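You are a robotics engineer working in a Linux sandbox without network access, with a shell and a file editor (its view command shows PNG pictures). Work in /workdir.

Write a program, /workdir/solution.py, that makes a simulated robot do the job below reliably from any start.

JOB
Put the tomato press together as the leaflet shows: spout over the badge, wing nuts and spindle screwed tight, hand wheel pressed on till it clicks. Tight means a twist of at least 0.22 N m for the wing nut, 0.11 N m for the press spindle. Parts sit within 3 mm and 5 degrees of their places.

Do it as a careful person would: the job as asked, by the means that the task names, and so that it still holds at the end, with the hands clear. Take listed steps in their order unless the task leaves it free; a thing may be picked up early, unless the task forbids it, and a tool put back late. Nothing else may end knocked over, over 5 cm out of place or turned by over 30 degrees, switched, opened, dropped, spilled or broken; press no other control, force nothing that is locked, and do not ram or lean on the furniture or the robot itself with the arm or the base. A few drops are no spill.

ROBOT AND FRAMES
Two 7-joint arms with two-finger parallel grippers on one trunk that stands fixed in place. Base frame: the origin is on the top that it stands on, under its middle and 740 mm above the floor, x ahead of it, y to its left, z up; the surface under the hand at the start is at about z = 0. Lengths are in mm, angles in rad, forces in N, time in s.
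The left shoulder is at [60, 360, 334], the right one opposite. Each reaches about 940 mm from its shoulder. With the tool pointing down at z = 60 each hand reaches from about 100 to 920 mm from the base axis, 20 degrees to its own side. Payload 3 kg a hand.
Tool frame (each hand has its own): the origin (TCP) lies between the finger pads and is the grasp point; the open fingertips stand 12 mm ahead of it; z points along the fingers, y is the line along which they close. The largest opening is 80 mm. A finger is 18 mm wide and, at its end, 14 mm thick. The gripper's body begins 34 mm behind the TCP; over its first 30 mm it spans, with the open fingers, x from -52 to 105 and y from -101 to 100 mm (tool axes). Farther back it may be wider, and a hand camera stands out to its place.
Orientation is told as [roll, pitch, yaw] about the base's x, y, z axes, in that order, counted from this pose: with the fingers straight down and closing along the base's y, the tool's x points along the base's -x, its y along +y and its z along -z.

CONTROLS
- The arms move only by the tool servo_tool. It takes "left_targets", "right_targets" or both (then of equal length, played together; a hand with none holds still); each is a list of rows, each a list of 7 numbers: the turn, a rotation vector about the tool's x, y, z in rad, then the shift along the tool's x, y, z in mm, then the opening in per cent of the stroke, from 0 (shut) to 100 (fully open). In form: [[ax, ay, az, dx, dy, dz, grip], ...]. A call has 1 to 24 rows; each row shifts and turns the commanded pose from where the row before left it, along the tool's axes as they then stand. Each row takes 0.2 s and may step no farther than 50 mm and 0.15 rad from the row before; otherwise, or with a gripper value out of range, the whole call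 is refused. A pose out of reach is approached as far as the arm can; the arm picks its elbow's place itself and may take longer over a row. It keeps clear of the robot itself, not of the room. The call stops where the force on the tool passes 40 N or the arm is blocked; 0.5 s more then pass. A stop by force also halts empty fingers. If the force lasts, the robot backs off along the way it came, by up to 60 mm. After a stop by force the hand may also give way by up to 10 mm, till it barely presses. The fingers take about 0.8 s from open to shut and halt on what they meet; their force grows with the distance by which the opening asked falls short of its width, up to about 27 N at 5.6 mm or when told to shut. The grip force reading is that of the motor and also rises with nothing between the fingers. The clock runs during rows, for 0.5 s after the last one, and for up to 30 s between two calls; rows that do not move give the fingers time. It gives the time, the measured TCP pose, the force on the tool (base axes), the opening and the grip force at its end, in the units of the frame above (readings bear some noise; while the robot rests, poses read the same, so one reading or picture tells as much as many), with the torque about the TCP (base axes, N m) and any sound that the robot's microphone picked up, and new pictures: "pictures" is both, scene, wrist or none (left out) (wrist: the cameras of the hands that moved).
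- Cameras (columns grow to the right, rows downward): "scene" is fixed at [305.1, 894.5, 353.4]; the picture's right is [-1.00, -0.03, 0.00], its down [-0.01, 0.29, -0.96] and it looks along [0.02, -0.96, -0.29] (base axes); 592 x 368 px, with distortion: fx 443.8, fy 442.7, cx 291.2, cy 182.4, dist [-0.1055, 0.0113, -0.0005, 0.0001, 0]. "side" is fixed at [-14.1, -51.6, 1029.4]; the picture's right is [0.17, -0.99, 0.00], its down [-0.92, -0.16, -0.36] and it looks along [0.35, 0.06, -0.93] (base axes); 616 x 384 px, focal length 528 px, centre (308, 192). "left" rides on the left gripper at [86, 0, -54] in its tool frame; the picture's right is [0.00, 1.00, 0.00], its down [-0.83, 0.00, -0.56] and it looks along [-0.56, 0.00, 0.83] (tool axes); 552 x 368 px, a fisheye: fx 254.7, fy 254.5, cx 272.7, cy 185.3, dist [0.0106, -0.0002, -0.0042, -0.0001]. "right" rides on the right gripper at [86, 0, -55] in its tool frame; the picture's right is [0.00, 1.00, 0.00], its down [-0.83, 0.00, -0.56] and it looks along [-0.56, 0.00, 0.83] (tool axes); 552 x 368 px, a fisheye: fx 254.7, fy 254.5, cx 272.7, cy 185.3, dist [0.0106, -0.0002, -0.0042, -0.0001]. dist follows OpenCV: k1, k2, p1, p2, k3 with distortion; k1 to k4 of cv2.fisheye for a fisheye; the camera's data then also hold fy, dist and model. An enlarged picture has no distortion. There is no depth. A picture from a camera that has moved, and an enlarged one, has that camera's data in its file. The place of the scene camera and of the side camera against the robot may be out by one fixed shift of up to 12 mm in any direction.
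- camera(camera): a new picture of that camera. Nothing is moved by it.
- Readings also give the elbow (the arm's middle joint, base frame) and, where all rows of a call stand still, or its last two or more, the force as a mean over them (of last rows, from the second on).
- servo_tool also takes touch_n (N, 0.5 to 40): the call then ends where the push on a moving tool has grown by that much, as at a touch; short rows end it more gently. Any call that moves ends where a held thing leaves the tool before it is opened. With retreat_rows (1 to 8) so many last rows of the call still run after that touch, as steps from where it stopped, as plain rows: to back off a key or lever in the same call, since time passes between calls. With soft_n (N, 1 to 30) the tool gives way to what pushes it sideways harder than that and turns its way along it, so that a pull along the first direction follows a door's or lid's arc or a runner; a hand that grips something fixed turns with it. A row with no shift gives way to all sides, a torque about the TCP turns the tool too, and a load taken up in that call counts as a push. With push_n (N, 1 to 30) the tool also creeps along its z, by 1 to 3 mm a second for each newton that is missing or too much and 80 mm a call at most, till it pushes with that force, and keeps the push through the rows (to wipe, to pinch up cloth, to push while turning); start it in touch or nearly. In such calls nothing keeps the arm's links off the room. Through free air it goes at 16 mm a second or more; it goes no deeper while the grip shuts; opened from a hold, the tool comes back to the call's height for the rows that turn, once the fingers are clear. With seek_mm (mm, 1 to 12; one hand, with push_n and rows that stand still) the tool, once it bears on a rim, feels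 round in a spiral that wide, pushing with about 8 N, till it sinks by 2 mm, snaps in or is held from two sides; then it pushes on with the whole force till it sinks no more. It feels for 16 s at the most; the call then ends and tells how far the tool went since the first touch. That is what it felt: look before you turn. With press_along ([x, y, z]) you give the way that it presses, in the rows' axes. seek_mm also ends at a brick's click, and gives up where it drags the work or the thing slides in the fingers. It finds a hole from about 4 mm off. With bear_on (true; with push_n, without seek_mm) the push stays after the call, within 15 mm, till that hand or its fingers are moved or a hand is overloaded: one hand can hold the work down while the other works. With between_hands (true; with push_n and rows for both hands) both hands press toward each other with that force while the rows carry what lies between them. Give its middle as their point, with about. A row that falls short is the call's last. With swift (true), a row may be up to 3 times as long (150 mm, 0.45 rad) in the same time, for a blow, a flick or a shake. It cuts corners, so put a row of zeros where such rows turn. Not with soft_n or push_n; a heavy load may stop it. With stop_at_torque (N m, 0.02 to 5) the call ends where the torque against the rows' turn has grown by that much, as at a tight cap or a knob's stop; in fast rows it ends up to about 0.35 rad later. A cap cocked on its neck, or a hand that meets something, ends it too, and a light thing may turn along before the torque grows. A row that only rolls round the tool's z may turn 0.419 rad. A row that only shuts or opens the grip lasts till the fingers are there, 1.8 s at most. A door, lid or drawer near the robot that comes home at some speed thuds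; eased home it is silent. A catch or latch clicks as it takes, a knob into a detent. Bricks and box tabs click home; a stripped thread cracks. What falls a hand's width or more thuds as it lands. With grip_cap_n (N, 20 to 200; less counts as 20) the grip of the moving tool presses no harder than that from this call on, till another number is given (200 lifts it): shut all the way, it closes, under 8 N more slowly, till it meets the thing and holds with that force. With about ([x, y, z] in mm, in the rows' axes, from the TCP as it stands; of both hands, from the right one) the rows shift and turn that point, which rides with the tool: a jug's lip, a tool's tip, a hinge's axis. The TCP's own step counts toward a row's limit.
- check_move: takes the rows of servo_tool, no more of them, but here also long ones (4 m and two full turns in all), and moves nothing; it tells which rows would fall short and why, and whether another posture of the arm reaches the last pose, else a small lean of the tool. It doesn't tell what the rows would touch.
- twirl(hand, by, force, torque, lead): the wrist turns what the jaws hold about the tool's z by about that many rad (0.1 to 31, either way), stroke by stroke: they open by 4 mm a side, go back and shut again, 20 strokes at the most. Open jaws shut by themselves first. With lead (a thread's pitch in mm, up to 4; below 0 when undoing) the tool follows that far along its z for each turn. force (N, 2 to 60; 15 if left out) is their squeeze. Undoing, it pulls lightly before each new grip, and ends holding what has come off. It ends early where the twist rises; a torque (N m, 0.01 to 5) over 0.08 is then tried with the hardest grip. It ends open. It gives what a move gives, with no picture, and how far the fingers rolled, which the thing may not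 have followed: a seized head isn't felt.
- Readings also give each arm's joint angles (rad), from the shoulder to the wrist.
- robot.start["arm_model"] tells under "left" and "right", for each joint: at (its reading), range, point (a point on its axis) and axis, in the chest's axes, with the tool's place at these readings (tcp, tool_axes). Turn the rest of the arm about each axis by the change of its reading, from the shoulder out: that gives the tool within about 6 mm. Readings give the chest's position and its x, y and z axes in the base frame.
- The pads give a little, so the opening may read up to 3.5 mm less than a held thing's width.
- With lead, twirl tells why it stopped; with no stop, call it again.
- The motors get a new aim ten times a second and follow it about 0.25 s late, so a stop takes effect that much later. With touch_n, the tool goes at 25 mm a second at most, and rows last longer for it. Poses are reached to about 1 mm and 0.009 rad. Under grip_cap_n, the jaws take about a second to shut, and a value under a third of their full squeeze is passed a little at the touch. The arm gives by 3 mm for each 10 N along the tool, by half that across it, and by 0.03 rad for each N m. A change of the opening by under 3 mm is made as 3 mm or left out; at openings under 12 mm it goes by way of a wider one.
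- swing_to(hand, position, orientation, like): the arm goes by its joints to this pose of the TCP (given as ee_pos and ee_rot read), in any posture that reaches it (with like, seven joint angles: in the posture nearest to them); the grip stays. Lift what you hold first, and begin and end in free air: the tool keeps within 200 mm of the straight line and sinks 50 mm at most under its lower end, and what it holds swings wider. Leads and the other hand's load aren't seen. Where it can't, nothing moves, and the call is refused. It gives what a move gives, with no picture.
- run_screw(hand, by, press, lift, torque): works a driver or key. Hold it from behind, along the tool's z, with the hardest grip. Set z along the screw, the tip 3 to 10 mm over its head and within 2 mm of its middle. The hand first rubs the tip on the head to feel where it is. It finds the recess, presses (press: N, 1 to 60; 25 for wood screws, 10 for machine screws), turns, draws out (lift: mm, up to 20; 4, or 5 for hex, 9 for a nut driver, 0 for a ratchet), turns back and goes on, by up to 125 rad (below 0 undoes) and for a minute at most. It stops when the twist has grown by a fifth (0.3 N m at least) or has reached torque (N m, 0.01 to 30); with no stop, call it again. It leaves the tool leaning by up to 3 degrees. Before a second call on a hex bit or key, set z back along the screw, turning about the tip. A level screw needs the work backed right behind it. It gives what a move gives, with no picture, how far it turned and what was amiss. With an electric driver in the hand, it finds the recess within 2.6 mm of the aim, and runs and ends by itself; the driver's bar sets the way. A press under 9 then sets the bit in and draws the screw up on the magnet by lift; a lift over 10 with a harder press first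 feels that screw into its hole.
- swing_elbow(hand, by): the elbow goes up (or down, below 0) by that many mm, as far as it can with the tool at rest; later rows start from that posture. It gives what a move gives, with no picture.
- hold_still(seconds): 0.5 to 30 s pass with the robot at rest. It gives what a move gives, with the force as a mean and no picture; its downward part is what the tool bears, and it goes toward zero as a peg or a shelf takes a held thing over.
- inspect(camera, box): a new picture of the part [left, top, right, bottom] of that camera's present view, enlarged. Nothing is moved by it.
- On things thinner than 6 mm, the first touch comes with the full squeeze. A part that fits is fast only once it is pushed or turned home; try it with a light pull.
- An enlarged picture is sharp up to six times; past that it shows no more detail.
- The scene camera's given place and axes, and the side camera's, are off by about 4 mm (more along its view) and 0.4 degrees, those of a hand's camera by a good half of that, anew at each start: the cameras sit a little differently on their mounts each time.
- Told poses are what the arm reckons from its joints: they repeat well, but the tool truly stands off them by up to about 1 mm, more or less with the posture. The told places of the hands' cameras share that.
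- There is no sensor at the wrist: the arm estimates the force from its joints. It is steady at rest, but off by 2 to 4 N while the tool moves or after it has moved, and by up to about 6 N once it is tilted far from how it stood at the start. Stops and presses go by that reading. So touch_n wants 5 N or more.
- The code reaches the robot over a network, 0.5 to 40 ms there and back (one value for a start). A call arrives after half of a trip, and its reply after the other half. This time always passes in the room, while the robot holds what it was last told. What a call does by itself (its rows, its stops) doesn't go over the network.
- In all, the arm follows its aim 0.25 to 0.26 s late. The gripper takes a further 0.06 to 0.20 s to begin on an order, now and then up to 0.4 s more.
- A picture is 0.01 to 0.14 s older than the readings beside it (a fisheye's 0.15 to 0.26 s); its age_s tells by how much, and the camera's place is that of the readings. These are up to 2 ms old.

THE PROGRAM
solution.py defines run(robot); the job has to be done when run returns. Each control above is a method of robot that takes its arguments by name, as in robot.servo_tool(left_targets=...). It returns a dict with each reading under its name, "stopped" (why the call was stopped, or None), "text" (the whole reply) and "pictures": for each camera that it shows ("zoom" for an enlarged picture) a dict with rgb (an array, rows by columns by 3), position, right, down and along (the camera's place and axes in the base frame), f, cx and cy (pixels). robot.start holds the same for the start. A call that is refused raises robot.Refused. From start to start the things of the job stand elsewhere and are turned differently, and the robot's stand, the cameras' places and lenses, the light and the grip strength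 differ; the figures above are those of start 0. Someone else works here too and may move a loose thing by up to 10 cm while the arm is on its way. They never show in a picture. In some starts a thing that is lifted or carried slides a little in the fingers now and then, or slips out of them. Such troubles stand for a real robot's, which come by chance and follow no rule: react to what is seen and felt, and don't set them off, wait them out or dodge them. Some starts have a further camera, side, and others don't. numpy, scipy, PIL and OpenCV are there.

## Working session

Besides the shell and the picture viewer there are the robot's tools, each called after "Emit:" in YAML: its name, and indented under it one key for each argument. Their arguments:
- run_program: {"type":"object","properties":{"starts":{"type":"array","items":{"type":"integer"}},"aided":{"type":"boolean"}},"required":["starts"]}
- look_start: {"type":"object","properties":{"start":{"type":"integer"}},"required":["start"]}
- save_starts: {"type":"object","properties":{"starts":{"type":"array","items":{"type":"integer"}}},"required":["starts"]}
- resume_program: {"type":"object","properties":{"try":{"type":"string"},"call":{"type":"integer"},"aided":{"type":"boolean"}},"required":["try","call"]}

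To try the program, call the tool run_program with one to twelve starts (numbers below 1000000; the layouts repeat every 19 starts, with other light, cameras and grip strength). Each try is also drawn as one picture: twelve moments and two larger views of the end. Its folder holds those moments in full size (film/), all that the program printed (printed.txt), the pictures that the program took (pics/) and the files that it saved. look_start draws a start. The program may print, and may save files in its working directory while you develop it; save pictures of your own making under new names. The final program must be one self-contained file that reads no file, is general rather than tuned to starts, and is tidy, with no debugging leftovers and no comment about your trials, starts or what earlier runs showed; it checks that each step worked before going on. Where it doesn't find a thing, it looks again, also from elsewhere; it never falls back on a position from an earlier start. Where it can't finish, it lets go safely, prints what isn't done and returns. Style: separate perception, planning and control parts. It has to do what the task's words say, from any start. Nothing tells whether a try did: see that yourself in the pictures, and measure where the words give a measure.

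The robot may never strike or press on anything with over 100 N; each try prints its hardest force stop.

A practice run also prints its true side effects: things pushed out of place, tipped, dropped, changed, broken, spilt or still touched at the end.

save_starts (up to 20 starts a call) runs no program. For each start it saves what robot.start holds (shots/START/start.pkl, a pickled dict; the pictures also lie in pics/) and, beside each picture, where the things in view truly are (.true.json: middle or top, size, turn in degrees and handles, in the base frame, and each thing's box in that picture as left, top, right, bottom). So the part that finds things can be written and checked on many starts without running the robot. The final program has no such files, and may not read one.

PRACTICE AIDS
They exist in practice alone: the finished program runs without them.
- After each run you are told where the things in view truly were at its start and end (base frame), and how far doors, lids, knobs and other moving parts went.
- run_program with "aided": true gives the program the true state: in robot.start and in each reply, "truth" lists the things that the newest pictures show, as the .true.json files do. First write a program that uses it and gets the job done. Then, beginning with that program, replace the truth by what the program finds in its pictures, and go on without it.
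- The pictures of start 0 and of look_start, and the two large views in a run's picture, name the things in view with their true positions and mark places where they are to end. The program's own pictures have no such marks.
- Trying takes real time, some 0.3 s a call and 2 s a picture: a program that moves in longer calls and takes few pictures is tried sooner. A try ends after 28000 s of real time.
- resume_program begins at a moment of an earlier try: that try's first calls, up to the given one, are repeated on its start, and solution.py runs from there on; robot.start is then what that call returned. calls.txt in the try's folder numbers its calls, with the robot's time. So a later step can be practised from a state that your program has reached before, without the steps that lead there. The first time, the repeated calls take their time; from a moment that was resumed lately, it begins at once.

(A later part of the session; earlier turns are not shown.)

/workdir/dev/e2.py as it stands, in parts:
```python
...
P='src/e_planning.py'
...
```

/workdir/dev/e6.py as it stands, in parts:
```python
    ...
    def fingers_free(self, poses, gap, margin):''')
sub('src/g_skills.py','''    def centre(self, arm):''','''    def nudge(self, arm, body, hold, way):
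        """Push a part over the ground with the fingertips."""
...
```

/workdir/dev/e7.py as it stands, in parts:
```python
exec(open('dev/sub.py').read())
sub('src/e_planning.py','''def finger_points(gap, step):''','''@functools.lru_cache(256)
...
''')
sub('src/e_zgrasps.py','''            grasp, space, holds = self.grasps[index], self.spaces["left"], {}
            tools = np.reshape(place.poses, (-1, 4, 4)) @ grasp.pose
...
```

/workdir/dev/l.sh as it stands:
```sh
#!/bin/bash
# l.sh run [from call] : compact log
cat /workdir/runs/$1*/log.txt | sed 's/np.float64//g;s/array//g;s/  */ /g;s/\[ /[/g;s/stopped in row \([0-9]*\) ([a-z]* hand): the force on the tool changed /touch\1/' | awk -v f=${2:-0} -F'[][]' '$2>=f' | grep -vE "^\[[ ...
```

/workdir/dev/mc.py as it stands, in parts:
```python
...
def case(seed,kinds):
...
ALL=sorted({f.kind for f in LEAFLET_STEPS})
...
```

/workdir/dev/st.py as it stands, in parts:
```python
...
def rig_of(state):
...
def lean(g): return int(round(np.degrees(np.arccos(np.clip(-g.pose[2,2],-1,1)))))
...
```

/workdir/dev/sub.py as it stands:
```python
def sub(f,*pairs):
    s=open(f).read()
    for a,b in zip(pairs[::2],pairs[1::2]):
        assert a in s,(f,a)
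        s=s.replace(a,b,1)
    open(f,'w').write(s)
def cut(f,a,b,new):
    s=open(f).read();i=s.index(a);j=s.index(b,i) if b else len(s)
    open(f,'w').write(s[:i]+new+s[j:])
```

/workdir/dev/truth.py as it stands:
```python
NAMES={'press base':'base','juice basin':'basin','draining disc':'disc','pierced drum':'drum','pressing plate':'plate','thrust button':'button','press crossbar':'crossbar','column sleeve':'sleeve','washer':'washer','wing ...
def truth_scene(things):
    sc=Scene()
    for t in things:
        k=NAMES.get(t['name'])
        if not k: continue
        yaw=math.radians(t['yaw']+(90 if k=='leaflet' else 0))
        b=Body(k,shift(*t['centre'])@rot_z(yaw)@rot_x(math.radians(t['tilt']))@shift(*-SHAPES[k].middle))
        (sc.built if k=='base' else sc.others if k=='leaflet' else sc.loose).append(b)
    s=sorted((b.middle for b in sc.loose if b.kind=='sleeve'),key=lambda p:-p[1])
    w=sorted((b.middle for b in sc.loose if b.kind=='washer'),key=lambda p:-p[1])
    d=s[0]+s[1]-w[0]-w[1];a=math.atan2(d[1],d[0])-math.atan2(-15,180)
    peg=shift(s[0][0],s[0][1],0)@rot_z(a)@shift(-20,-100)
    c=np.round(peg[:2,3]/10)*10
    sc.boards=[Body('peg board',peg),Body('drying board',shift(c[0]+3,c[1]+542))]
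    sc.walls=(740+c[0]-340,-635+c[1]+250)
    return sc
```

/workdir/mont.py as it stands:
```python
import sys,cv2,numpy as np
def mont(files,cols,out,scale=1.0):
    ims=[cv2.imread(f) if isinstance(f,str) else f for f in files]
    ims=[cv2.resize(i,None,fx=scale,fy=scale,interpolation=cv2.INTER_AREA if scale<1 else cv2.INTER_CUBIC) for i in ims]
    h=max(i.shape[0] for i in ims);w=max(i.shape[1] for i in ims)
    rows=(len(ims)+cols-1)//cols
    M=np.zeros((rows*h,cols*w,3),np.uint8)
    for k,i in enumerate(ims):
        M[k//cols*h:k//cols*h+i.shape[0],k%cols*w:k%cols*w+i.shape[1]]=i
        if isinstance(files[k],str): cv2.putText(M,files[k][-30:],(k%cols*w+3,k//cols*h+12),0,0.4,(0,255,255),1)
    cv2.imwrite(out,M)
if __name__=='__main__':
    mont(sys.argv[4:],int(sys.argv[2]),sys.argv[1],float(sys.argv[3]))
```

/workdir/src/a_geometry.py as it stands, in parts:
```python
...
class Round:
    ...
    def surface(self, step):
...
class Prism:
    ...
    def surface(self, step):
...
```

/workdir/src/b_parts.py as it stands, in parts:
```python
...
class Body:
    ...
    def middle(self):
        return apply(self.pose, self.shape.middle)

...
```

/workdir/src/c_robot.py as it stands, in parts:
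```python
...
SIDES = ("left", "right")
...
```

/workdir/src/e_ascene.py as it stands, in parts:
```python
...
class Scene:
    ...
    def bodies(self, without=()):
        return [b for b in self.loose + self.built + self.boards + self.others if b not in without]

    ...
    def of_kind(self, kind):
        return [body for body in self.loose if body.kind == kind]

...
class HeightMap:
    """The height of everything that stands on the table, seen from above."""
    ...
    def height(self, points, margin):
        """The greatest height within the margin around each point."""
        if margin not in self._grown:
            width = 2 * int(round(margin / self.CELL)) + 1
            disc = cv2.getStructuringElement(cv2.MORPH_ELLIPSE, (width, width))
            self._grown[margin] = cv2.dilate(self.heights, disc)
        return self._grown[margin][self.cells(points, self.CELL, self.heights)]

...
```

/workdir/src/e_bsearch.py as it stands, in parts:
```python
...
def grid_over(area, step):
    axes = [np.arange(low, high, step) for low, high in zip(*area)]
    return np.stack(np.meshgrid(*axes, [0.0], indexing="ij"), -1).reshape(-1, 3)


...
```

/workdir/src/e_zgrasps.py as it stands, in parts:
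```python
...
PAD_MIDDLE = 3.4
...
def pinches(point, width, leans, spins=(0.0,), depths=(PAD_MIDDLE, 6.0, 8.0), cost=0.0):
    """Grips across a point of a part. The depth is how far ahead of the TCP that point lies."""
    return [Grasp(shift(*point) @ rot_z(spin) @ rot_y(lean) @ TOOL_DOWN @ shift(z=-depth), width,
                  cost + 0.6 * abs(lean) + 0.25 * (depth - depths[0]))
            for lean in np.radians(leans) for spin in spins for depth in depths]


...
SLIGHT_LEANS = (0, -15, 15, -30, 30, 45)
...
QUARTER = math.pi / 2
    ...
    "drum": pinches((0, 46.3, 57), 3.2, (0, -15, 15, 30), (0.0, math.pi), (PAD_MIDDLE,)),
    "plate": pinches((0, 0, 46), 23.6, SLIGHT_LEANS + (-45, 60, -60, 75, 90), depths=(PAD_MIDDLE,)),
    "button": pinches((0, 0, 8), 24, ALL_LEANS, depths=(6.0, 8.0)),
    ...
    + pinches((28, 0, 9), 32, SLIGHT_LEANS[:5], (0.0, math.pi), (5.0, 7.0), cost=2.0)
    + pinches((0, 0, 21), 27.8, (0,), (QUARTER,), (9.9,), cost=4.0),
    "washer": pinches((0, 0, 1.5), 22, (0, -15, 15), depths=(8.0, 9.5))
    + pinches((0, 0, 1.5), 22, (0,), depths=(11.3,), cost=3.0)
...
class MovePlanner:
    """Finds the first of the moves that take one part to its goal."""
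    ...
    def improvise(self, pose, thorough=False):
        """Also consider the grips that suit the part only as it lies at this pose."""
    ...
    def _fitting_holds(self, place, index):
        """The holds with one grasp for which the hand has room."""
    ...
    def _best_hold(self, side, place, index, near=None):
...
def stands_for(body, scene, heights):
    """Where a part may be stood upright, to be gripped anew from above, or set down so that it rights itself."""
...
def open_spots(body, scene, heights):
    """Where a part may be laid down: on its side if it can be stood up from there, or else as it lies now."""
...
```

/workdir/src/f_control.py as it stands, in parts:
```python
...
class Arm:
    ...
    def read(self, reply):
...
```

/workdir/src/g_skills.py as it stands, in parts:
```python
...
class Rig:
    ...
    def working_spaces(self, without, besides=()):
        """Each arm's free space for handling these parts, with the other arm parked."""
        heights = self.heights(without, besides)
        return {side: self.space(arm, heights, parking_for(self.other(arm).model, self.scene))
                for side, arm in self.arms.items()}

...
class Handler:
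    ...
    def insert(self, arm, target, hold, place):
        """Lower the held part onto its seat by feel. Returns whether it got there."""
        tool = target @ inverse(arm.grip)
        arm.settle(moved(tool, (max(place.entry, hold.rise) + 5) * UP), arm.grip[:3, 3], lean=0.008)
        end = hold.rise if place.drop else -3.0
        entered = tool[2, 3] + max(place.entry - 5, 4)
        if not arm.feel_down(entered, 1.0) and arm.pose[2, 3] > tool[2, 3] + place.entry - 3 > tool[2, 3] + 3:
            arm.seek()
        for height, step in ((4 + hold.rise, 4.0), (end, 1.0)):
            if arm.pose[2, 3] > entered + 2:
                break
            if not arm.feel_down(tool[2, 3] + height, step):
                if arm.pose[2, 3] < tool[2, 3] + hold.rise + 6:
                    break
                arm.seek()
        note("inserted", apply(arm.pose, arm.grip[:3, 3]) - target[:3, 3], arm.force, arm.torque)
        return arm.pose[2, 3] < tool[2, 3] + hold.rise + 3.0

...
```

Emit:
resume_program:
  try: "043_start113"
  call: 56

```text
start 113: the program crashed; ended at 192 s after 100 calls; force stops 1, the hardest at 40 N; side effects: none; picture: runs/044_start113/film.png
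truly, at the start (base frame, mm): press base middle [295.0, 73.0, 78.0], turned 11.0 degrees; juice basin middle [411.0, 415.0, 21.0], turned -91.0 degrees; draining disc middle [267.0, 423.0, 19.0], turned -91.0 degrees; pierced drum middle [415.0, 245.0, 41.0], turned -174.0 degrees; pressing plate middle [270.0, 247.0, 40.0], turned -28.0 degrees; thrust button middle [324.0, -105.0, 15.0], turned 176.0 degrees; press crossbar middle [430.0, -200.0, 20.0], turned -90.0 degrees; column sleeve middle [360.0, -100.0, 63.0], turned -90.0 degrees; washer middle [270.0, -95.0, 18.0], turned -90.0 degrees; column sleeve middle [360.0, -155.0, 63.0], turned -90.0 degrees; washer middle [270.0, -145.0, 18.0], turned -90.0 degrees; wing nut middle [321.0, -154.0, 16.0], turned -108.0 degrees; wing nut middle [217.0, -248.0, 9.0], turned 72.0 degrees; press spindle middle [269.0, -264.0, 20.0], turned 8.0 degrees; hand wheel middle [362.0, -289.0, 22.0], turned 0.0 degrees; press leaflet middle [621.0, 77.0, 133.0], turned -90.0 degrees
truly, at the end (base frame, mm): press base middle [295.0, 73.0, 78.0], turned 11.0 degrees; juice basin middle [411.0, 415.0, 21.0], turned -91.0 degrees; draining disc middle [267.0, 423.0, 19.0], turned -91.0 degrees; pierced drum middle [415.0, 245.0, 41.0], turned -174.0 degrees; pressing plate middle [270.0, 247.0, 40.0], turned -28.0 degrees; thrust button middle [324.0, -105.0, 15.0], turned 176.0 degrees; press crossbar middle [430.0, -200.0, 20.0], turned -90.0 degrees; column sleeve middle [360.0, -100.0, 63.0], turned -90.0 degrees; washer middle [464.0, 60.0, 2.0], turned -59.0 degrees; column sleeve middle [360.0, -155.0, 63.0], turned -90.0 degrees; washer middle [270.0, -145.0, 18.0], turned -90.0 degrees; wing nut middle [336.0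, -166.0, 16.0], turned -117.0 degrees; wing nut middle [217.0, -248.0, 9.0], turned 71.0 degrees; press spindle middle [271.0, -248.0, 20.0], turned 83.0 degrees; hand wheel middle [362.0, -289.0, 22.0], turned 0.0 degrees; press leaflet middle [621.0, 77.0, 133.0], turned -90.0 degrees
push nut True [ 321.31 -155.24   16.05] [ 335.69 -169.67   15.97]
  seen [ 335.28 -166.37   16.01]
True
Traceback (most recent call last):
  File "solution.py", line 3296, in run
    w=sc.of_kind('washer')[0];print(A.lay_aside(w));push(w)
                                                    ~~~~^^^
  File "solution.py", line 3294, in push
    A.look_closer(b);p=b.middle;print('push',b.kind,A.push_aside(b),p,b.middle);A.look_closer(b);print('  seen',b.middle)
                                                    ~~~~~~~~~~~~^^^
  File "solution.py", line 3078, in push_aside
    self.handler.nudge(self.rig.take_turn(push[0]), body, *push[1:])
    ~~~~~~~~~~~~~~~~~~^^^^^^^^^^^^^^^^^^^^^^^^^^^^^^^^^^^^^^^^^^^^^^
  File "solution.py", line 2823, in nudge
    tool = self.approach(arm, body, hold)
  File "solution.py", line 2721, in approach
    self.observer.examine(arm, body)
    ~~~~~~~~~~~~~~~~~~~~~^^^^^^^^^^^
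  File "solution.py", line 2691, in examine
    raise Trouble(f"the {body.kind} is not where it was")
<run_path>.Trouble: the washer is not where it was
```

```bash
cd /workdir && W=200 dev/l.sh 044_start113; cat runs/044_start113/moves.txt | sed 's/  */ /g' | cut -c1-200; ls runs/044_start113
```

```text
[69] examine nut [321.31 -155.24 16.58] 1.563 moved [0.49 -0.48 -0.34] 0.817
[69] ===== push nut [321.31 -155.24 16.05] left [17.68 -17.68 0.00] [0.30 0.30 -0.91]
[85] examine nut [319.71 -154.39 15.29] 1.586 moved [-1.60 0.85 -0.76] 0.699
[86] settle 0 [-0.09 -0.31 -0.39] 0.004
[87] down False [0.69 -0.59 0.09] [0.10 1.10 0.60]
[88] grounded True [0.89 -0.59 -0.11] [0.00 1.30 1.30]
[92] open 13.000 [-0.10 -0.50 2.10]
[102] examine nut [335.28 -166.37 14.69] 1.594 moved [-0.41 3.31 -1.28] 0.708
[102] ===== washer right [270.29 -96.11 17.50] 15.002 22 3.347 [485.00 -20.86 0.00] 0.000 34.000 34.000 6.000
[114] examine washer [271.52 -95.99 17.17] 0.000 moved [1.23 0.11 -0.33] 0.701
[115] settle 0 [0.06 0.18 -0.57] 0.004
[116] down False [-0.26 -0.18 -0.23] [0.70 0.80 -0.10]
[117] shut 20.200 [0.70 0.90 -0.10]
[121] grip washer 20.200 [-0.06 -0.62 0.07] [0.01 -0.00 0.00] 0.752
[121] level [149, 153, 153, 112]
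[128] grip washer 20.200 [-0.04 -0.35 -0.04] [0.00 0.01 0.00] 0.736
[134] settle 4 [0.02 0.36 -0.13] 0.004
[135] inserted [-0.22 0.64 5.23] [0.30 1.10 1.80] [-0.02 -0.02 -0.05]
[136] REPLY ['stops so far: 1, the hardest at 40 N']
[136] open 34.100 [0.80 0.40 -1.20]
[144] examine washer [484.54 -20.18 1.03] 0.000 moved [-0.46 0.68 -0.47] 0.790
[144] ===== push washer [484.54 -20.18 1.50] right [-46.19 -19.13 0.00] [0.39 0.16 -0.91]
[156] examine washer [488.50 -27.77 -0.62] 0.000 moved [3.96 -7.58 -2.12] 0.112
59 swing r 0 [ 387.60 -242.20 325.20] [-0.13 0.16 -0.05] [-0.05 -0.53 0.38 2.54 0.12 1.29 0.27] [1.30 1.10 0.80] 80.0 
60 swing r 0 [ 405.50 -171.90 202.00] [0.18 0.66 0.07] [-0.17 0.09 0.51 2.32 0.31 1.34 0.18] [2.10 2.00 0.50] 80.0 
61 servo r 9 [ 405.40 -172.00 113.00] [0.18 0.66 0.07] [-0.19 0.31 0.53 2.35 0.23 1.11 0.20] [0.00 0.90 1.90] 80.0 {'touch_n': 15.0} 
62 servo r 3 [ 405.20 -252.80 112.60] [0.19 0.66 0.07] [-0.28 0.25 0.45 2.42 0.17 1.13 0.06] [-0.10 -0.30 -0.40] 80.0 
65 servo r 4 [ 404.80 -171.90 112.60] [0.18 0.66 0.07] [-0.17 0.31 0.52 2.35 0.23 1.11 0.19] [ 1.70 0.20 -1.80] 80.0 
66 servo r 3 [ 405.90 -127.10 113.70] [0.18 0.66 0.07] [-0.11 0.36 0.55 2.29 0.25 1.10 0.27] [ 0.60 1.00 -0.50] 80.0 
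69 servo r 3 [ 405.70 -172.00 112.50] [0.18 0.67 0.07] [-0.16 0.32 0.51 2.34 0.23 1.12 0.20] [ 1.20 0.30 -1.70] 80.0 
70 servo r 3 [ 405.30 -171.30 202.60] [0.18 0.67 0.07] [-0.19 0.10 0.53 2.32 0.31 1.35 0.18] [ 0.20 -0.80 0.40] 80.0 
71 swing r 0 [ 431.50 -269.20 344.10] [0.03 0.32 0.01] [-0.11 -0.33 0.28 2.33 0.16 1.44 0.09] [ 1.20 0.10 -2.00] 80.0 
72 swing r 0 [ 379.50 -360.20 485.80] [0.00 0.00 0.00] [ 0.00 -0.75 -0.00 2.35 0.00 1.54 -0.00] [ 2.00 0.40 -1.20] 80.0 
73 servo l 1 [323.40 540.60 485.70] [-0.00 -0.00 0.60] [-0.59 -0.75 -0.01 2.35 -0.00 1.54 0.00] [-1.60 -2.20 0.60] 13.0 
74 swing l 0 [455.60 418.20 379.90] [-0.17 0.57 -1.25] [-0.35 -0.29 0.39 2.24 -0.36 1.53 -1.12] [0.80 0.10 2.50] 13.0 
75 swing l 0 [489.60 184.20 266.00] [-0.79 -0.06 3.09] [-0.13 0.15 0.79 2.13 -0.69 1.52 -2.27] [2.50 2.00 2.10] 13.0 
76 swing l 0 [ 294.50 -125.00 198.70] [ 0.00 -0.44 0.79] [ 0.07 0.79 1.35 2.02 -1.10 1.50 -3.60] [0.20 2.70 2.10] 13.0 
77 servo l 3 [ 294.30 -123.50 169.10] [ 0.00 -0.44 0.79] [ 0.11 0.82 1.29 2.04 -1.13 1.46 -3.57] [ 0.70 -0.60 1.40] 13.0 {'touch_n': 15.0} 
78 servo l 3 [ 272.20 -162.50 169.10] [ 0.00 -0.44 0.79] [ 0.26 0.86 1.24 1.91 -1.12 1.50 -3.56] [ 0.10 -0.10 -0.10] 13.0 
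81 servo l 3 [ 294.20 -123.20 168.90] [-0.00 -0.44 0.79] [ 0.10 0.82 1.29 2.04 -1.14 1.46 -3.57] [-1.30 0.60 1.30] 13.0 
82 servo l 3 [254.50 -54.80 169.50] [-0.01 -0.44 0.79] [-0.13 0.74 1.47 2.31 -1.11 1.39 -3.49] [ 0.20 0.30 -1.00] 13.0 
85 servo l 3 [ 294.10 -123.30 168.70] [ 0.00 -0.44 0.79] [ 0.11 0.81 1.29 2.04 -1.13 1.45 -3.58] [1.60 0.80 0.00] 13.0 
86 servo l 5 [ 293.10 -123.10 45.40] [-0.02 -0.44 0.80] [ 0.25 0.99 1.06 2.02 -1.34 1.33 -3.44] [-0.30 2.80 0.70] 13.0 
87 servo l 12 [ 293.70 -124.00 23.10] [-0.02 -0.44 0.79] [ 0.28 1.02 1.01 2.00 -1.37 1.31 -3.43] [0.10 1.10 0.60] 13.0 {'touch_n': 8.0} 
88 servo l 8 [ 293.90 -124.00 22.90] [-0.02 -0.44 0.79] [ 0.28 1.02 1.01 1.99 -1.37 1.31 -3.43] [0.00 1.30 1.30] 13.0 {'touch_n': 6.0} stopped in row 4 (left hand): the force on the tool changed by as
89 servo l 1 [ 293.90 -124.00 22.90] [-0.02 -0.44 0.79] [ 0.28 1.02 1.01 1.99 -1.37 1.31 -3.43] [-0.10 1.20 1.10] 13.0 
90 servo l 7 [ 312.00 -141.40 23.00] [-0.02 -0.44 0.79] [ 0.31 1.04 0.99 1.91 -1.36 1.32 -3.48] [-0.60 -0.40 0.90] 13.0 {'touch_n': 15.0} 
91 servo l 1 [ 309.00 -138.70 22.70] [-0.02 -0.44 0.79] [ 0.31 1.04 1.00 1.93 -1.36 1.31 -3.47] [-0.20 -0.60 1.90] 13.0 
92 servo l 1 [ 309.00 -138.70 22.70] [-0.02 -0.44 0.79] [ 0.31 1.04 1.00 1.93 -1.36 1.31 -3.47] [-0.10 -0.50 2.10] 13.0 
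93 servo l 4 [ 309.00 -138.70 35.20] [-0.02 -0.44 0.79] [ 0.30 1.02 1.01 1.94 -1.34 1.32 -3.48] [ 1.60 -0.20 0.20] 13.0 
94 servo l 6 [ 308.30 -138.80 168.80] [-0.02 -0.44 0.79] [ 0.15 0.81 1.24 1.98 -1.15 1.44 -3.59] [-0.30 0.90 0.20] 13.0 
95 servo l 3 [ 286.70 -178.30 168.30] [-0.02 -0.44 0.80] [ 0.31 0.86 1.19 1.85 -1.14 1.49 -3.58] [ 0.40 -0.30 0.00] 13.0 
98 servo l 3 [ 308.00 -138.60 168.60] [-0.02 -0.44 0.79] [ 0.15 0.82 1.25 1.98 -1.15 1.45 -3.59] [ 0.00 0.10 -1.40] 13.0 
99 servo l 3 [268.20 -69.20 169.00] [-0.03 -0.44 0.80] [-0.08 0.72 1.41 2.27 -1.12 1.37 -3.51] [-0.70 0.00 0.50] 13.0 
102 servo l 4 [ 308.30 -139.10 168.60] [-0.02 -0.44 0.79] [ 0.16 0.81 1.24 1.98 -1.14 1.44 -3.60] [ 0.00 0.10 -0.80] 13.0 
103 swing l 0 [492.00 142.60 227.60] [-0.72 -0.19 2.87] [-0.09 0.29 0.82 2.10 -0.76 1.47 -2.40] [ 1.30 1.00 -0.10] 13.0 
104 swing l 0 [471.00 410.10 365.00] [-0.23 0.55 -1.40] [-0.33 -0.23 0.39 2.23 -0.38 1.50 -1.20] [2.30 0.00 1.70] 13.0 
105 swing l 0 [323.40 540.70 485.70] [ 0.00 -0.00 0.60] [-0.60 -0.75 0.00 2.35 -0.00 1.54 0.00] [ 0.70 -0.40 -1.00] 13.0 
106 servo r 1 [ 379.60 -359.80 485.60] [0.00 0.00 0.00] [ 0.00 -0.75 -0.00 2.35 0.00 1.54 -0.00] [ 1.20 1.40 -1.20] 33.8 
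107 swing r 0 [269.30 -94.20 199.90] [0.00 0.26 2.10] [ 0.39 -0.43 0.65 2.81 0.04 0.80 -1.14] [ 3.30 1.30 -2.00] 33.8 
108 servo r 13 [269.20 -94.00 70.80] [0.00 0.26 2.09] [ 0.07 0.14 0.81 2.78 -0.80 0.49 -0.46] [ 1.60 1.60 -0.60] 33.8 {'touch_n': 15.0} 
109 servo r 4 [338.70 -53.90 70.50] [0.01 0.26 2.09] [ 0.09 0.32 0.72 2.54 -0.86 0.62 -0.52] [0.70 0.00 1.00] 33.8 
112 servo r 3 [269.50 -93.90 70.20] [-0.00 0.26 2.09] [ 0.08 0.14 0.79 2.78 -0.81 0.49 -0.45] [1.70 0.40 0.50] 33.8 
115 servo r 1 [270.40 -94.40 47.80] [-0.00 0.26 2.11] [ 0.13 0.26 0.70 2.73 -1.01 0.50 -0.32] [ 1.60 0.70 -1.00] 33.8 
116 servo r 12 [270.20 -94.40 25.00] [-0.00 0.26 2.11] [ 0.18 0.36 0.62 2.69 -1.16 0.51 -0.21] [ 0.70 0.80 -0.10] 33.8 {'touch_n': 8.0} 
117 servo r 6 [270.20 -94.30 25.00] [-0.00 0.26 2.11] [ 0.18 0.36 0.62 2.69 -1.16 0.51 -0.21] [ 0.70 0.90 -0.10] 20.2 
118 servo r 4 [270.10 -94.30 37.50] [-0.00 0.26 2.11] [ 0.15 0.30 0.66 2.72 -1.08 0.50 -0.27] [ 0.70 1.20 -0.20] 20.2 {'touch_n': 15.0} 
119 servo r 2 [270.00 -94.80 70.60] [-0.00 0.26 2.11] [ 0.08 0.14 0.79 2.78 -0.82 0.49 -0.47] [ 1.50 1.10 -1.30] 20.2 
122 servo r 4 [270.00 -94.10 148.90] [-0.00 0.26 2.11] [ 0.22 -0.28 0.83 2.85 -0.04 0.61 -1.06] [ 2.40 0.40 -1.20] 20.2 
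123 swing r 0 [341.70 -69.20 154.20] [-0.00 0.27 2.27] [ 0.04 -0.09 0.83 2.67 -0.35 0.60 -1.10] [ 0.80 2.40 -1.00] 20.2 
124 swing r 0 [412.10 -44.70 154.00] [-0.00 0.26 2.43] [ 0.24 0.11 0.53 2.48 -0.56 0.62 -1.20] [ 0.70 -0.40 -1.70] 20.2 
125 swing r 0 [483.20 -19.60 112.30] [0.00 0.26 2.59] [ 0.41 0.35 0.28 2.26 -0.68 0.56 -1.33] [ 0.50 0.40 -0.80] 20.2 
126 servo r 4 [483.30 -19.80 80.20] [-0.01 0.26 2.59] [ 0.45 0.43 0.24 2.24 -0.77 0.50 -1.25] [ 0.60 1.20 -1.70] 20.2 {'touch_n': 15.0} 
129 servo r 3 [483.40 -19.80 20.00] [0.01 0.26 2.59] [ 0.50 0.58 0.17 2.18 -0.88 0.43 -1.15] [-0.80 1.20 0.20] 20.2 
130 servo r 1 [483.00 -20.40 20.20] [0.01 0.26 2.59] [ 0.50 0.58 0.17 2.18 -0.88 0.43 -1.15] [-0.40 1.40 0.10] 20.2 
131 servo r 1 [483.00 -20.40 20.20] [0.01 0.26 2.59] [ 0.50 0.58 0.17 2.18 -0.88 0.43 -1.15] [-0.30 1.40 0.00] 20.2 
132 servo r 1 [483.00 -20.40 20.10] [0.01 0.26 2.59] [ 0.50 0.58 0.17 2.18 -0.88 0.43 -1.15] [-0.40 1.40 0.00] 20.2 
133 servo r 1 [483.00 -20.40 20.10] [0.01 0.26 2.59] [ 0.50 0.58 0.17 2.18 -0.88 0.43 -1.15] [-0.40 1.40 0.00] 20.2 
134 servo r 1 [483.00 -19.80 19.40] [0.01 0.26 2.59] [ 0.50 0.58 0.17 2.18 -0.88 0.43 -1.15] [-0.10 1.20 0.20] 20.2 
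135 servo r 7 [482.80 -19.40 14.20] [0.00 0.26 2.59] [ 0.50 0.60 0.16 2.17 -0.89 0.43 -1.14] [0.30 1.10 1.80] 20.2 {'touch_n': 7.0} 
136 servo r 1 [482.50 -19.70 14.10] [0.00 0.26 2.59] [ 0.50 0.60 0.15 2.17 -0.89 0.42 -1.13] [ 0.80 0.40 -1.20] 34.1 stopped in row 1 (right hand): the force on the tool passed its limit 
137 servo r 4 [482.50 -19.90 26.10] [0.00 0.26 2.59] [ 0.49 0.56 0.17 2.19 -0.87 0.44 -1.15] [ 2.00 0.80 -2.20] 34.1 
138 servo r 3 [482.60 -19.60 80.50] [0.00 0.26 2.59] [ 0.43 0.43 0.25 2.24 -0.76 0.51 -1.26] [0.80 0.50 0.00] 34.1 
139 servo r 4 [483.20 60.90 79.80] [0.00 0.26 2.59] [ 0.53 0.56 0.29 2.03 -0.71 0.64 -1.23] [ 1.80 0.40 -0.50] 34.1 
142 servo r 4 [482.70 -19.80 80.70] [0.00 0.26 2.59] [ 0.43 0.43 0.26 2.24 -0.76 0.51 -1.26] [0.30 1.00 0.10] 34.1 
145 servo r 1 [482.40 -19.30 80.70] [0.00 0.26 2.59] [ 0.43 0.43 0.26 2.24 -0.76 0.51 -1.26] [0.50 0.90 0.10] 13.1 
146 servo r 4 [482.60 -19.70 210.30] [0.00 0.26 2.59] [ 0.34 0.14 0.39 2.27 -0.46 0.72 -1.53] [-2.20 0.90 -1.10] 13.1 
147 swing r 0 [501.10 -13.20 211.30] [ 0.00 0.44 -2.74] [-0.18 0.17 0.79 2.39 -0.81 0.27 -2.21] [ 1.80 1.30 -3.00] 13.1 
148 servo r 14 [501.10 -12.90 81.30] [ 0.00 0.43 -2.76] [ 0.11 0.51 0.45 2.22 -1.55 0.25 -1.58] [1.80 1.50 0.20] 13.1 {'touch_n': 15.0} 
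149 servo r 4 [500.10 -93.00 81.20] [-0.01 0.43 -2.76] [ 0.00 0.44 0.38 2.32 -1.78 0.12 -1.46] [1.50 0.00 0.80] 13.1 
152 servo r 4 [501.70 -13.00 81.10] [ 0.00 0.43 -2.75] [ 0.12 0.51 0.43 2.22 -1.54 0.24 -1.58] [2.20 2.20 0.40] 13.1 
153 servo r 3 [456.30 -13.30 81.20] [ 0.00 0.43 -2.76] [ 0.15 0.45 0.45 2.32 -1.65 0.25 -1.41] [ 1.30 0.60 -0.40] 13.1 
156 servo r 3 [501.10 -13.70 81.20] [-0.01 0.43 -2.76] [ 0.13 0.51 0.42 2.22 -1.56 0.23 -1.56] [ 1.40 0.40 -1.90] 13.1 
calls.txt
d001_69_nut.pkl
d003_85_nut.pkl
d005_102_nut.pkl
d007_114_washer.pkl
d009_121_washer.pkl
d010_128_washer.pkl
d011_144_washer.pkl
d013_156_washer.pkl
film
film.png
log.txt
moves.txt
pics
printed.txt
s001_69.jpg
s002_69.jpg
s003_85.jpg
s004_85.jpg
s005_102.jpg
s006_102.jpg
s007_114.jpg
s008_114.jpg
s009_121.jpg
s010_128.jpg
s011_144.jpg
s012_144.jpg
s013_156.jpg
s014_156.jpg
solution.py
```

```bash
cd /workdir && (CAP=60 timeout 330 python3 dev/mc.py 400 200 nut,washer,button,spindle,sleeve,wheel > /tmp/m1.txt 2>&1 &) ; cat > dev/w4.py <<'EOF'
import sys
S=sys.argv[1:];sys.argv=sys.argv[:1]
exec(open('/workdir/dev/mc.py').read())
ims=[]
for s in S[1:]:
    n,r,rig,sc,fit,body=case(int(s),ALL if S[0]=='all' else S[0].split(','))
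    H=HeightMap(sc.bodies([body]));c=body.middle
    g=grid_over([c[:2]-200,c[:2]+200],1.0);k=int(round(len(g)**.5));h=H.height(g,0).reshape(k,k)
    im=cv2.applyColorMap((np.sqrt(h/160).clip(0,1)*255).astype(np.uint8),cv2.COLORMAP_VIRIDIS)
    for p in body.surface(1.5): im[int(p[0]-c[0]+200),int(p[1]-c[1]+200)]=(0,0,255)
    im[(g[:,0]>sc.walls[0]).reshape(k,k)|(g[:,1]<sc.walls[1]).reshape(k,k)]=128
    im=im[::-1,::-1].copy();cv2.putText(im,'%s %s %d,%d'%(s,body.kind,*c[:2]),(5,15),0,.5,(255,255,255));ims.append(im[:400,:400])
cv2.imwrite('/tmp/mc.png',np.concatenate(ims,1))
EOF
python3 dev/w4.py all 212 235 2 203; python3 - <<'EOF'
exec(open('/workdir/dev/st.py').read())
r,rig=rig_of('043_start113/state_0056*');print([(b.kind,b.middle.round(),b.pose[:3,2].round(2)) for b in rig.scene.of_kind('spindle')])
EOF
```

```text
[('spindle', array([ 270.00, -266.00,   20.00]), array([-0.99,  0.12, -0.02]))]
```

View /tmp/mc.png

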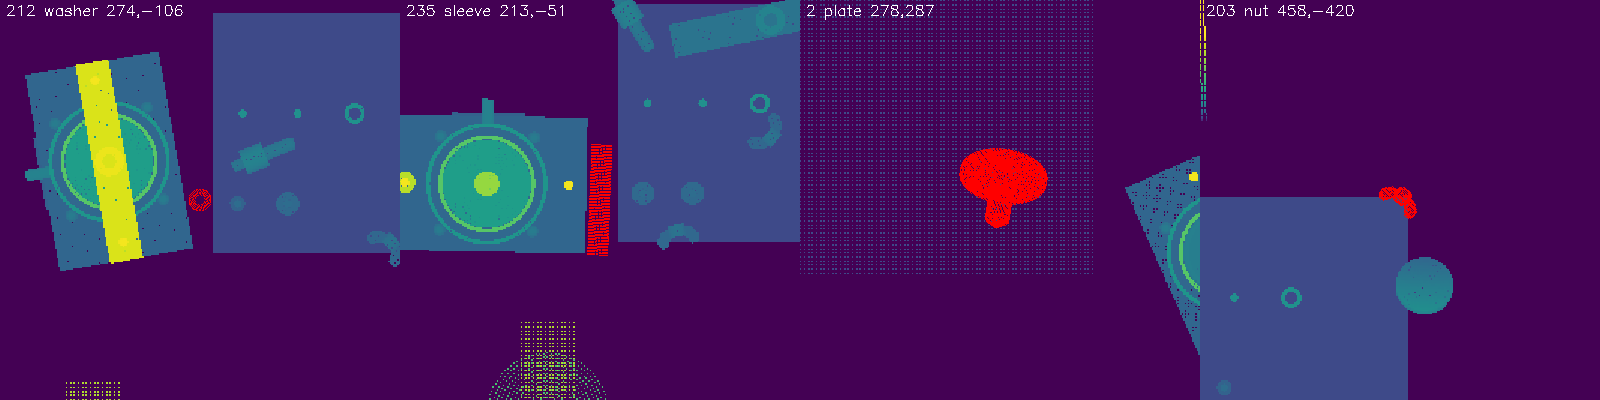

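```bash
cd /workdir && ls runs/044_start113/film | tr '\n' ' '; python3 mont.py /tmp/f.png 4 0.6 $(ls runs/044_start113/film/*.png | head -12); cat /tmp/m1.txt | grep -v " ok .* [0-9]s "; wc -l /tmp/m1.txt
```

```text
00_0s.png 01_11s.png 02_29s.png 03_44s.png 04_62s.png 05_73s.png 06_91s.png 07_103s.png 08_124s.png 09_145s.png 10_170s.png 11_192s.png Traceback (most recent call last):
  File "/workdir/dev/mc.py", line 72, in <module>
    for s in ([int(x) for x in A[0].split(',')] if ',' in A[0] else range(int(A[0]),int(A[0])+int(A[1]))): trial(s,A[2].split(',') if len(A)>2 else ALL)
                                                                                                           ~~~~~^^^^^^^^^^^^^^^^^^^^^^^^^^^^^^^^^^^^^^^^
  File "/workdir/dev/mc.py", line 63, in trial
    try: A.assemble();res='??'
         ~~~~~~~~~~^^
  File "<string>", line 2972, in assemble
  File "<string>", line 2997, in advance
  File "<string>", line 3086, in bring
  File "<string>", line 3116, in make_way
  File "<string>", line 3078, in push_aside
TypeError: trial.<locals>.nudge() takes 3 positional arguments but 4 were given
17 /tmp/m1.txt
```

View /tmp/f.png

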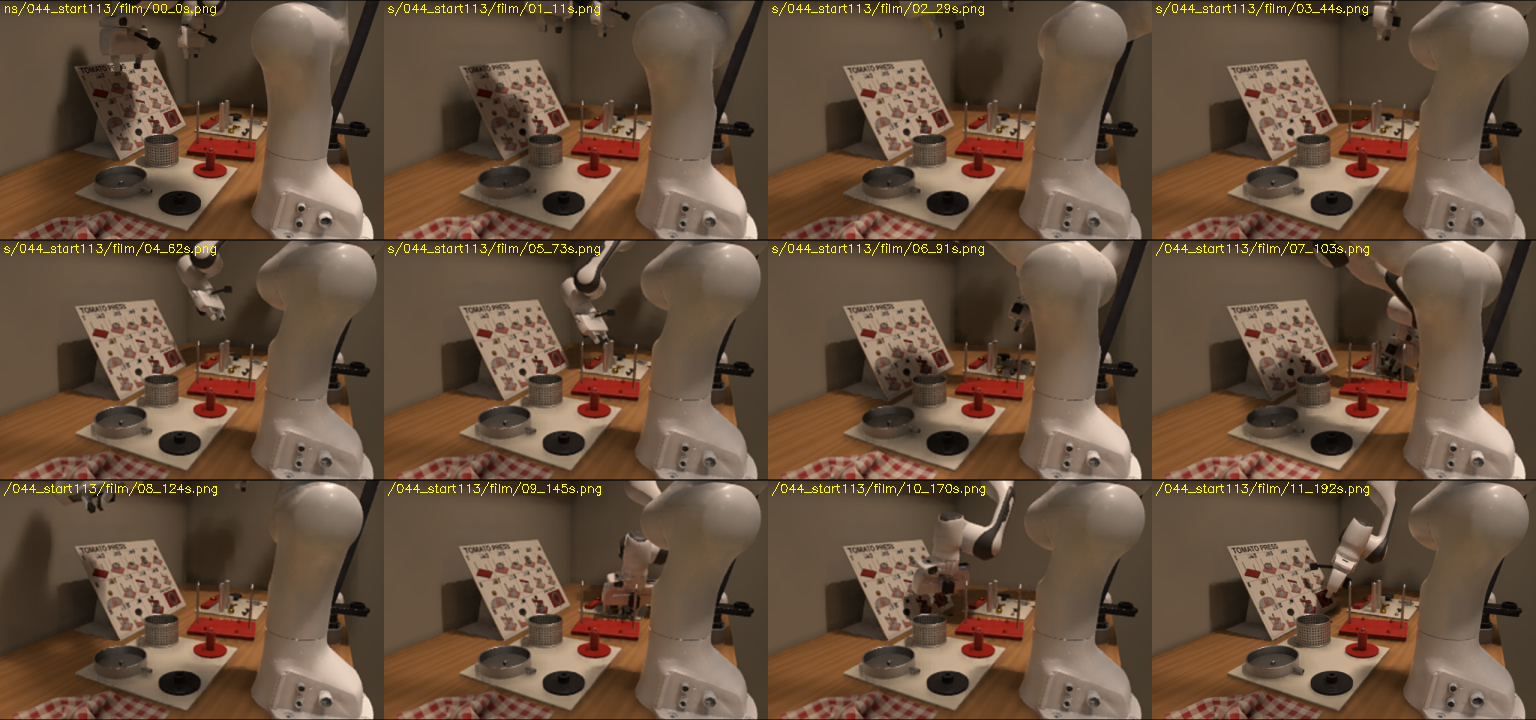

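```bash
cd /workdir && sed -i 's/def nudge(arm,b,push): out.append(.NUDGE.);b.pose=moved(b.pose,push.way)/def nudge(arm,b,hold,way): out.append("NUDGE");b.pose=moved(b.pose,way)/' dev/mc.py && cat > dev/e8.py <<'EOF'
exec(open('dev/sub.py').read())
sub('src/g_skills.py','end = hold.rise if place.drop else -3.0','end = hold.rise + (0.0 if place.support else 1.5) if place.drop else -3.0')
EOF
python3 dev/e8.py; cat /tmp/m1.txt | head -17; (CAP=60 timeout 330 python3 dev/mc.py 417 200 nut,washer,button,spindle,sleeve,wheel > /tmp/m1.txt 2>&1 &) ; cat > dev/w5.py <<'EOF'
import sys
S=sys.argv[1:];sys.argv=sys.argv[:1]
exec(open('/workdir/dev/mc.py').read())
n,r,rig,sc,fit,body=case(int(S[1]),ALL if S[0]=='all' else S[0].split(','))
sp=rig.working_spaces([body]);H=sp['left'].heights;P=MovePlanner(body,sp);t=time.time();P.improvise(body.pose);print(len(P.grasps),time.time()-t)
ok=[i for i in range(len(P.grasps)) if P._fitting_holds(P.start,i)]
print('fit',[(i,lean(P.grasps[i]),int(P.grasps[i].width),''.join(s[0] for s in SIDES if P._best_hold(s,P.start,i))) for i in ok],time.time()-t)
st=stands_for(body,sc,H);print(len(st),'stands',time.time()-t)
for p in st[:4]: print(p.foot,round(p.cost,1),[(i,''.join(s[0] for s in SIDES if P._best_hold(s,p,i))) for i in ok if P._fitting_holds(p,i)],time.time()-t)
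spots=open_spots(body,sc,H);print(len(spots),'spots',time.time()-t)
for p in spots[:8]: print(p.poses[0][:3,3].round(),p.poses[0][:3,2].round(1),[(i,''.join(s[0] for s in SIDES if P._best_hold(s,p,i))) for i in ok if P._fitting_holds(p,i)][:8],time.time()-t)
EOF
python3 dev/w5.py all 2
```

```text
400 L15 ok sleeve [397  -6  10] 89 [ 130 -129] 0s slee:l90
401 L8 ok nut [ 195 -160   10] 0 [225 -92] 0s nut:l0
402 L13 ok sleeve [ 362 -201   18] 89 [-128  190] 1s slee:r75
403 L12 ok sleeve [247 136  72] 179 [ 75 -16] 1s slee:l50
Traceback (most recent call last):
  File "/workdir/dev/mc.py", line 72, in <module>
    for s in ([int(x) for x in A[0].split(',')] if ',' in A[0] else range(int(A[0]),int(A[0])+int(A[1]))): trial(s,A[2].split(',') if len(A)>2 else ALL)
                                                                                                           ~~~~~^^^^^^^^^^^^^^^^^^^^^^^^^^^^^^^^^^^^^^^^
  File "/workdir/dev/mc.py", line 63, in trial
    try: A.assemble();res='??'
         ~~~~~~~~~~^^
  File "<string>", line 2972, in assemble
  File "<string>", line 2997, in advance
  File "<string>", line 3086, in bring
  File "<string>", line 3116, in make_way
  File "<string>", line 3078, in push_aside
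TypeError: trial.<locals>.nudge() takes 3 positional arguments but 4 were given
11 1.3175005912780762
fit [] 1.3187382221221924
16 stands 1.6129343509674072
[305.00 250.00   8.00] 3.2 [] 1.612987756729126
[305.00 250.00   8.00] 3.9 [] 1.6133227348327637
[350.00 340.00   8.00] 3.3 [] 1.6134226322174072
[350.00 340.00   8.00] 4.0 [] 1.6134793758392334
18 spots 1.6871223449707031
[324.00 250.00  50.00] [ 0.80 -0.00 -0.60] [] 1.6871628761291504
[376.00 250.00  50.00] [-0.80  0.00 -0.60] [] 1.6874303817749023
[350.00 276.00  50.00] [-0.00 -0.80 -0.60] [] 1.6875262260437012
[421.00 115.00  42.00] [-0.80  0.00 -0.60] [] 1.6876251697540283
[395.00 141.00  42.00] [-0.00 -0.80 -0.60] [] 1.687709093093872
[414.00 250.00  50.00] [ 0.80 -0.00 -0.60] [] 1.687788486480713
[324.00 340.00  50.00] [ 0.80 -0.00 -0.60] [] 1.6878662109375
[350.00 314.00  50.00] [ 0.00  0.80 -0.60] [] 1.687943696975708
```

```bash
cd /workdir && cat > dev/e9.py <<'EOF'
exec(open('dev/sub.py').read())
sub('src/e_zgrasps.py','''    "plate": pinches((0, 0, 46), 23.6, SLIGHT_LEANS + (-45, 60, -60, 75, 90), depths=(PAD_MIDDLE,)),''',
'''    "plate": pinches((0, 0, 46), 23.6, SLIGHT_LEANS + (-45, 60, -60), depths=(PAD_MIDDLE,))
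    + pinches((0, 0, 48), 23.6, (70, 80, 90, 100, -100), depths=(5.0, 7.5)),''',
'''    + pinches((0, 0, 21), 27.8, (0,), (QUARTER,), (9.9,), cost=4.0),''',
'''    + pinches((0, 0, 21), 27.8, (0,), (QUARTER,), (9.9,), cost=4.0)
    + pinches((0, 0, 27), 27.8, (60, -60, 75, -75, 90, -90), (QUARTER, -QUARTER), (PAD_MIDDLE,), cost=4.0),''')
EOF
python3 dev/e9.py; python3 dev/w5.py all 2 | cut -c1-250;  python3 dev/w5.py all 6 | cut -c1-250; cat /tmp/m1.txt
```

```text
19 1.4886138439178467
fit [(14, 90, 23, ''), (15, 100, 23, ''), (16, 100, 23, ''), (17, 100, 23, ''), (18, 100, 23, '')] 1.532538652420044
16 stands 1.8453118801116943
[305.00 250.00   8.00] 3.2 [] 1.8477447032928467
[305.00 250.00   8.00] 3.9 [(14, 'lr'), (15, 'lr'), (16, 'lr'), (17, ''), (18, 'lr')] 2.337404251098633
[350.00 340.00   8.00] 3.3 [] 2.3402717113494873
[350.00 340.00   8.00] 4.0 [(14, 'lr'), (15, 'lr'), (16, 'lr'), (18, 'lr')] 2.7392640113830566
18 spots 2.8037455081939697
[324.00 250.00  50.00] [ 0.80 -0.00 -0.60] [(14, 'lr'), (15, 'lr'), (16, 'lr'), (17, 'lr'), (18, 'lr')] 2.8932929039001465
[376.00 250.00  50.00] [-0.80  0.00 -0.60] [(14, ''), (15, 'r'), (16, 'r'), (17, 'r'), (18, 'r')] 2.952397108078003
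[350.00 276.00  50.00] [-0.00 -0.80 -0.60] [(14, 'lr'), (15, 'lr'), (16, 'lr'), (17, 'lr'), (18, 'lr')] 3.056309700012207
[421.00 115.00  42.00] [-0.80  0.00 -0.60] [] 3.05985951423645
[395.00 141.00  42.00] [-0.00 -0.80 -0.60] [] 3.063194990158081
[414.00 250.00  50.00] [ 0.80 -0.00 -0.60] [(17, ''), (18, '')] 3.0752780437469482
[324.00 340.00  50.00] [ 0.80 -0.00 -0.60] [(14, 'l'), (15, 'l'), (16, 'l'), (17, 'l'), (18, 'l')] 3.136460065841675
[350.00 314.00  50.00] [ 0.00  0.80 -0.60] [(14, 'l'), (15, 'l'), (16, 'l'), (17, 'l'), (18, 'l')] 3.2031264305114746
96 1.7467732429504395
fit [(33, 60, 27, ''), (34, 60, 27, ''), (37, 75, 27, ''), (38, 75, 27, ''), (39, 90, 27, ''), (40, 90, 27, ''), (41, 90, 27, ''), (42, 90, 27, ''), (43, 82, 27, ''), (44, 82, 27, ''), (45, 95, 24, 'r'), (46, 95, 25, 'r'), (47, 95, 24, 'r'), (48, 96,
18 stands 3.614781379699707
[440.00  25.00   0.00] 3.6 [] 3.6164369583129883
[440.00  25.00   0.00] 4.2 [(34, '')] 3.642691135406494
[350.00 250.00   8.00] 4.3 [] 3.6443283557891846
[350.00 250.00   8.00] 4.9 [(34, ''), (38, ''), (39, '')] 3.7920079231262207
12 spots 3.8973822593688965
[350.00 238.00  26.00] [ 0.00  1.00 -0.10] [(34, ''), (38, ''), (39, ''), (42, ''), (43, ''), (44, ''), (56, 'lr'), (57, 'lr')] 4.699154376983643
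[350.00 262.00  26.00] [-0.00 -1.00 -0.10] [(39, ''), (42, ''), (43, ''), (44, ''), (45, 'lr'), (46, 'lr'), (47, 'lr'), (48, 'lr')] 5.395239591598511
[338.00 340.00  26.00] [ 1.00 -0.00 -0.10] [(34, ''), (38, ''), (39, ''), (42, ''), (43, ''), (44, ''), (45, 'l'), (46, 'l')] 6.38726282119751
[350.00 328.00  26.00] [ 0.00  1.00 -0.10] [(34, ''), (38, ''), (39, ''), (42, ''), (43, ''), (44, ''), (45, ''), (46, '')] 7.39872670173645
[362.00 340.00  26.00] [-1.00  0.00 -0.10] [(34, ''), (38, ''), (39, ''), (42, ''), (43, ''), (44, ''), (45, 'lr'), (46, 'lr')] 8.421910762786865
[350.00 352.00  26.00] [-0.00 -1.00 -0.10] [(34, ''), (38, ''), (39, ''), (42, ''), (43, ''), (44, ''), (45, 'l'), (46, 'l')] 9.499774694442749
[428.00 340.00  26.00] [ 1.00 -0.00 -0.10] [(34, ''), (38, ''), (39, ''), (42, ''), (43, ''), (44, ''), (45, 'l'), (46, 'l')] 10.300517559051514
[452.00 340.00  26.00] [-1.00  0.00 -0.10] [(34, ''), (38, ''), (39, ''), (42, ''), (43, ''), (44, ''), (45, 'lr'), (46, 'lr')] 11.352238178253174
417 L3 ok wheel [ 351 -281   21] 179 [-190  297] 7s whee:l150 whee:r15 whee:l0
```

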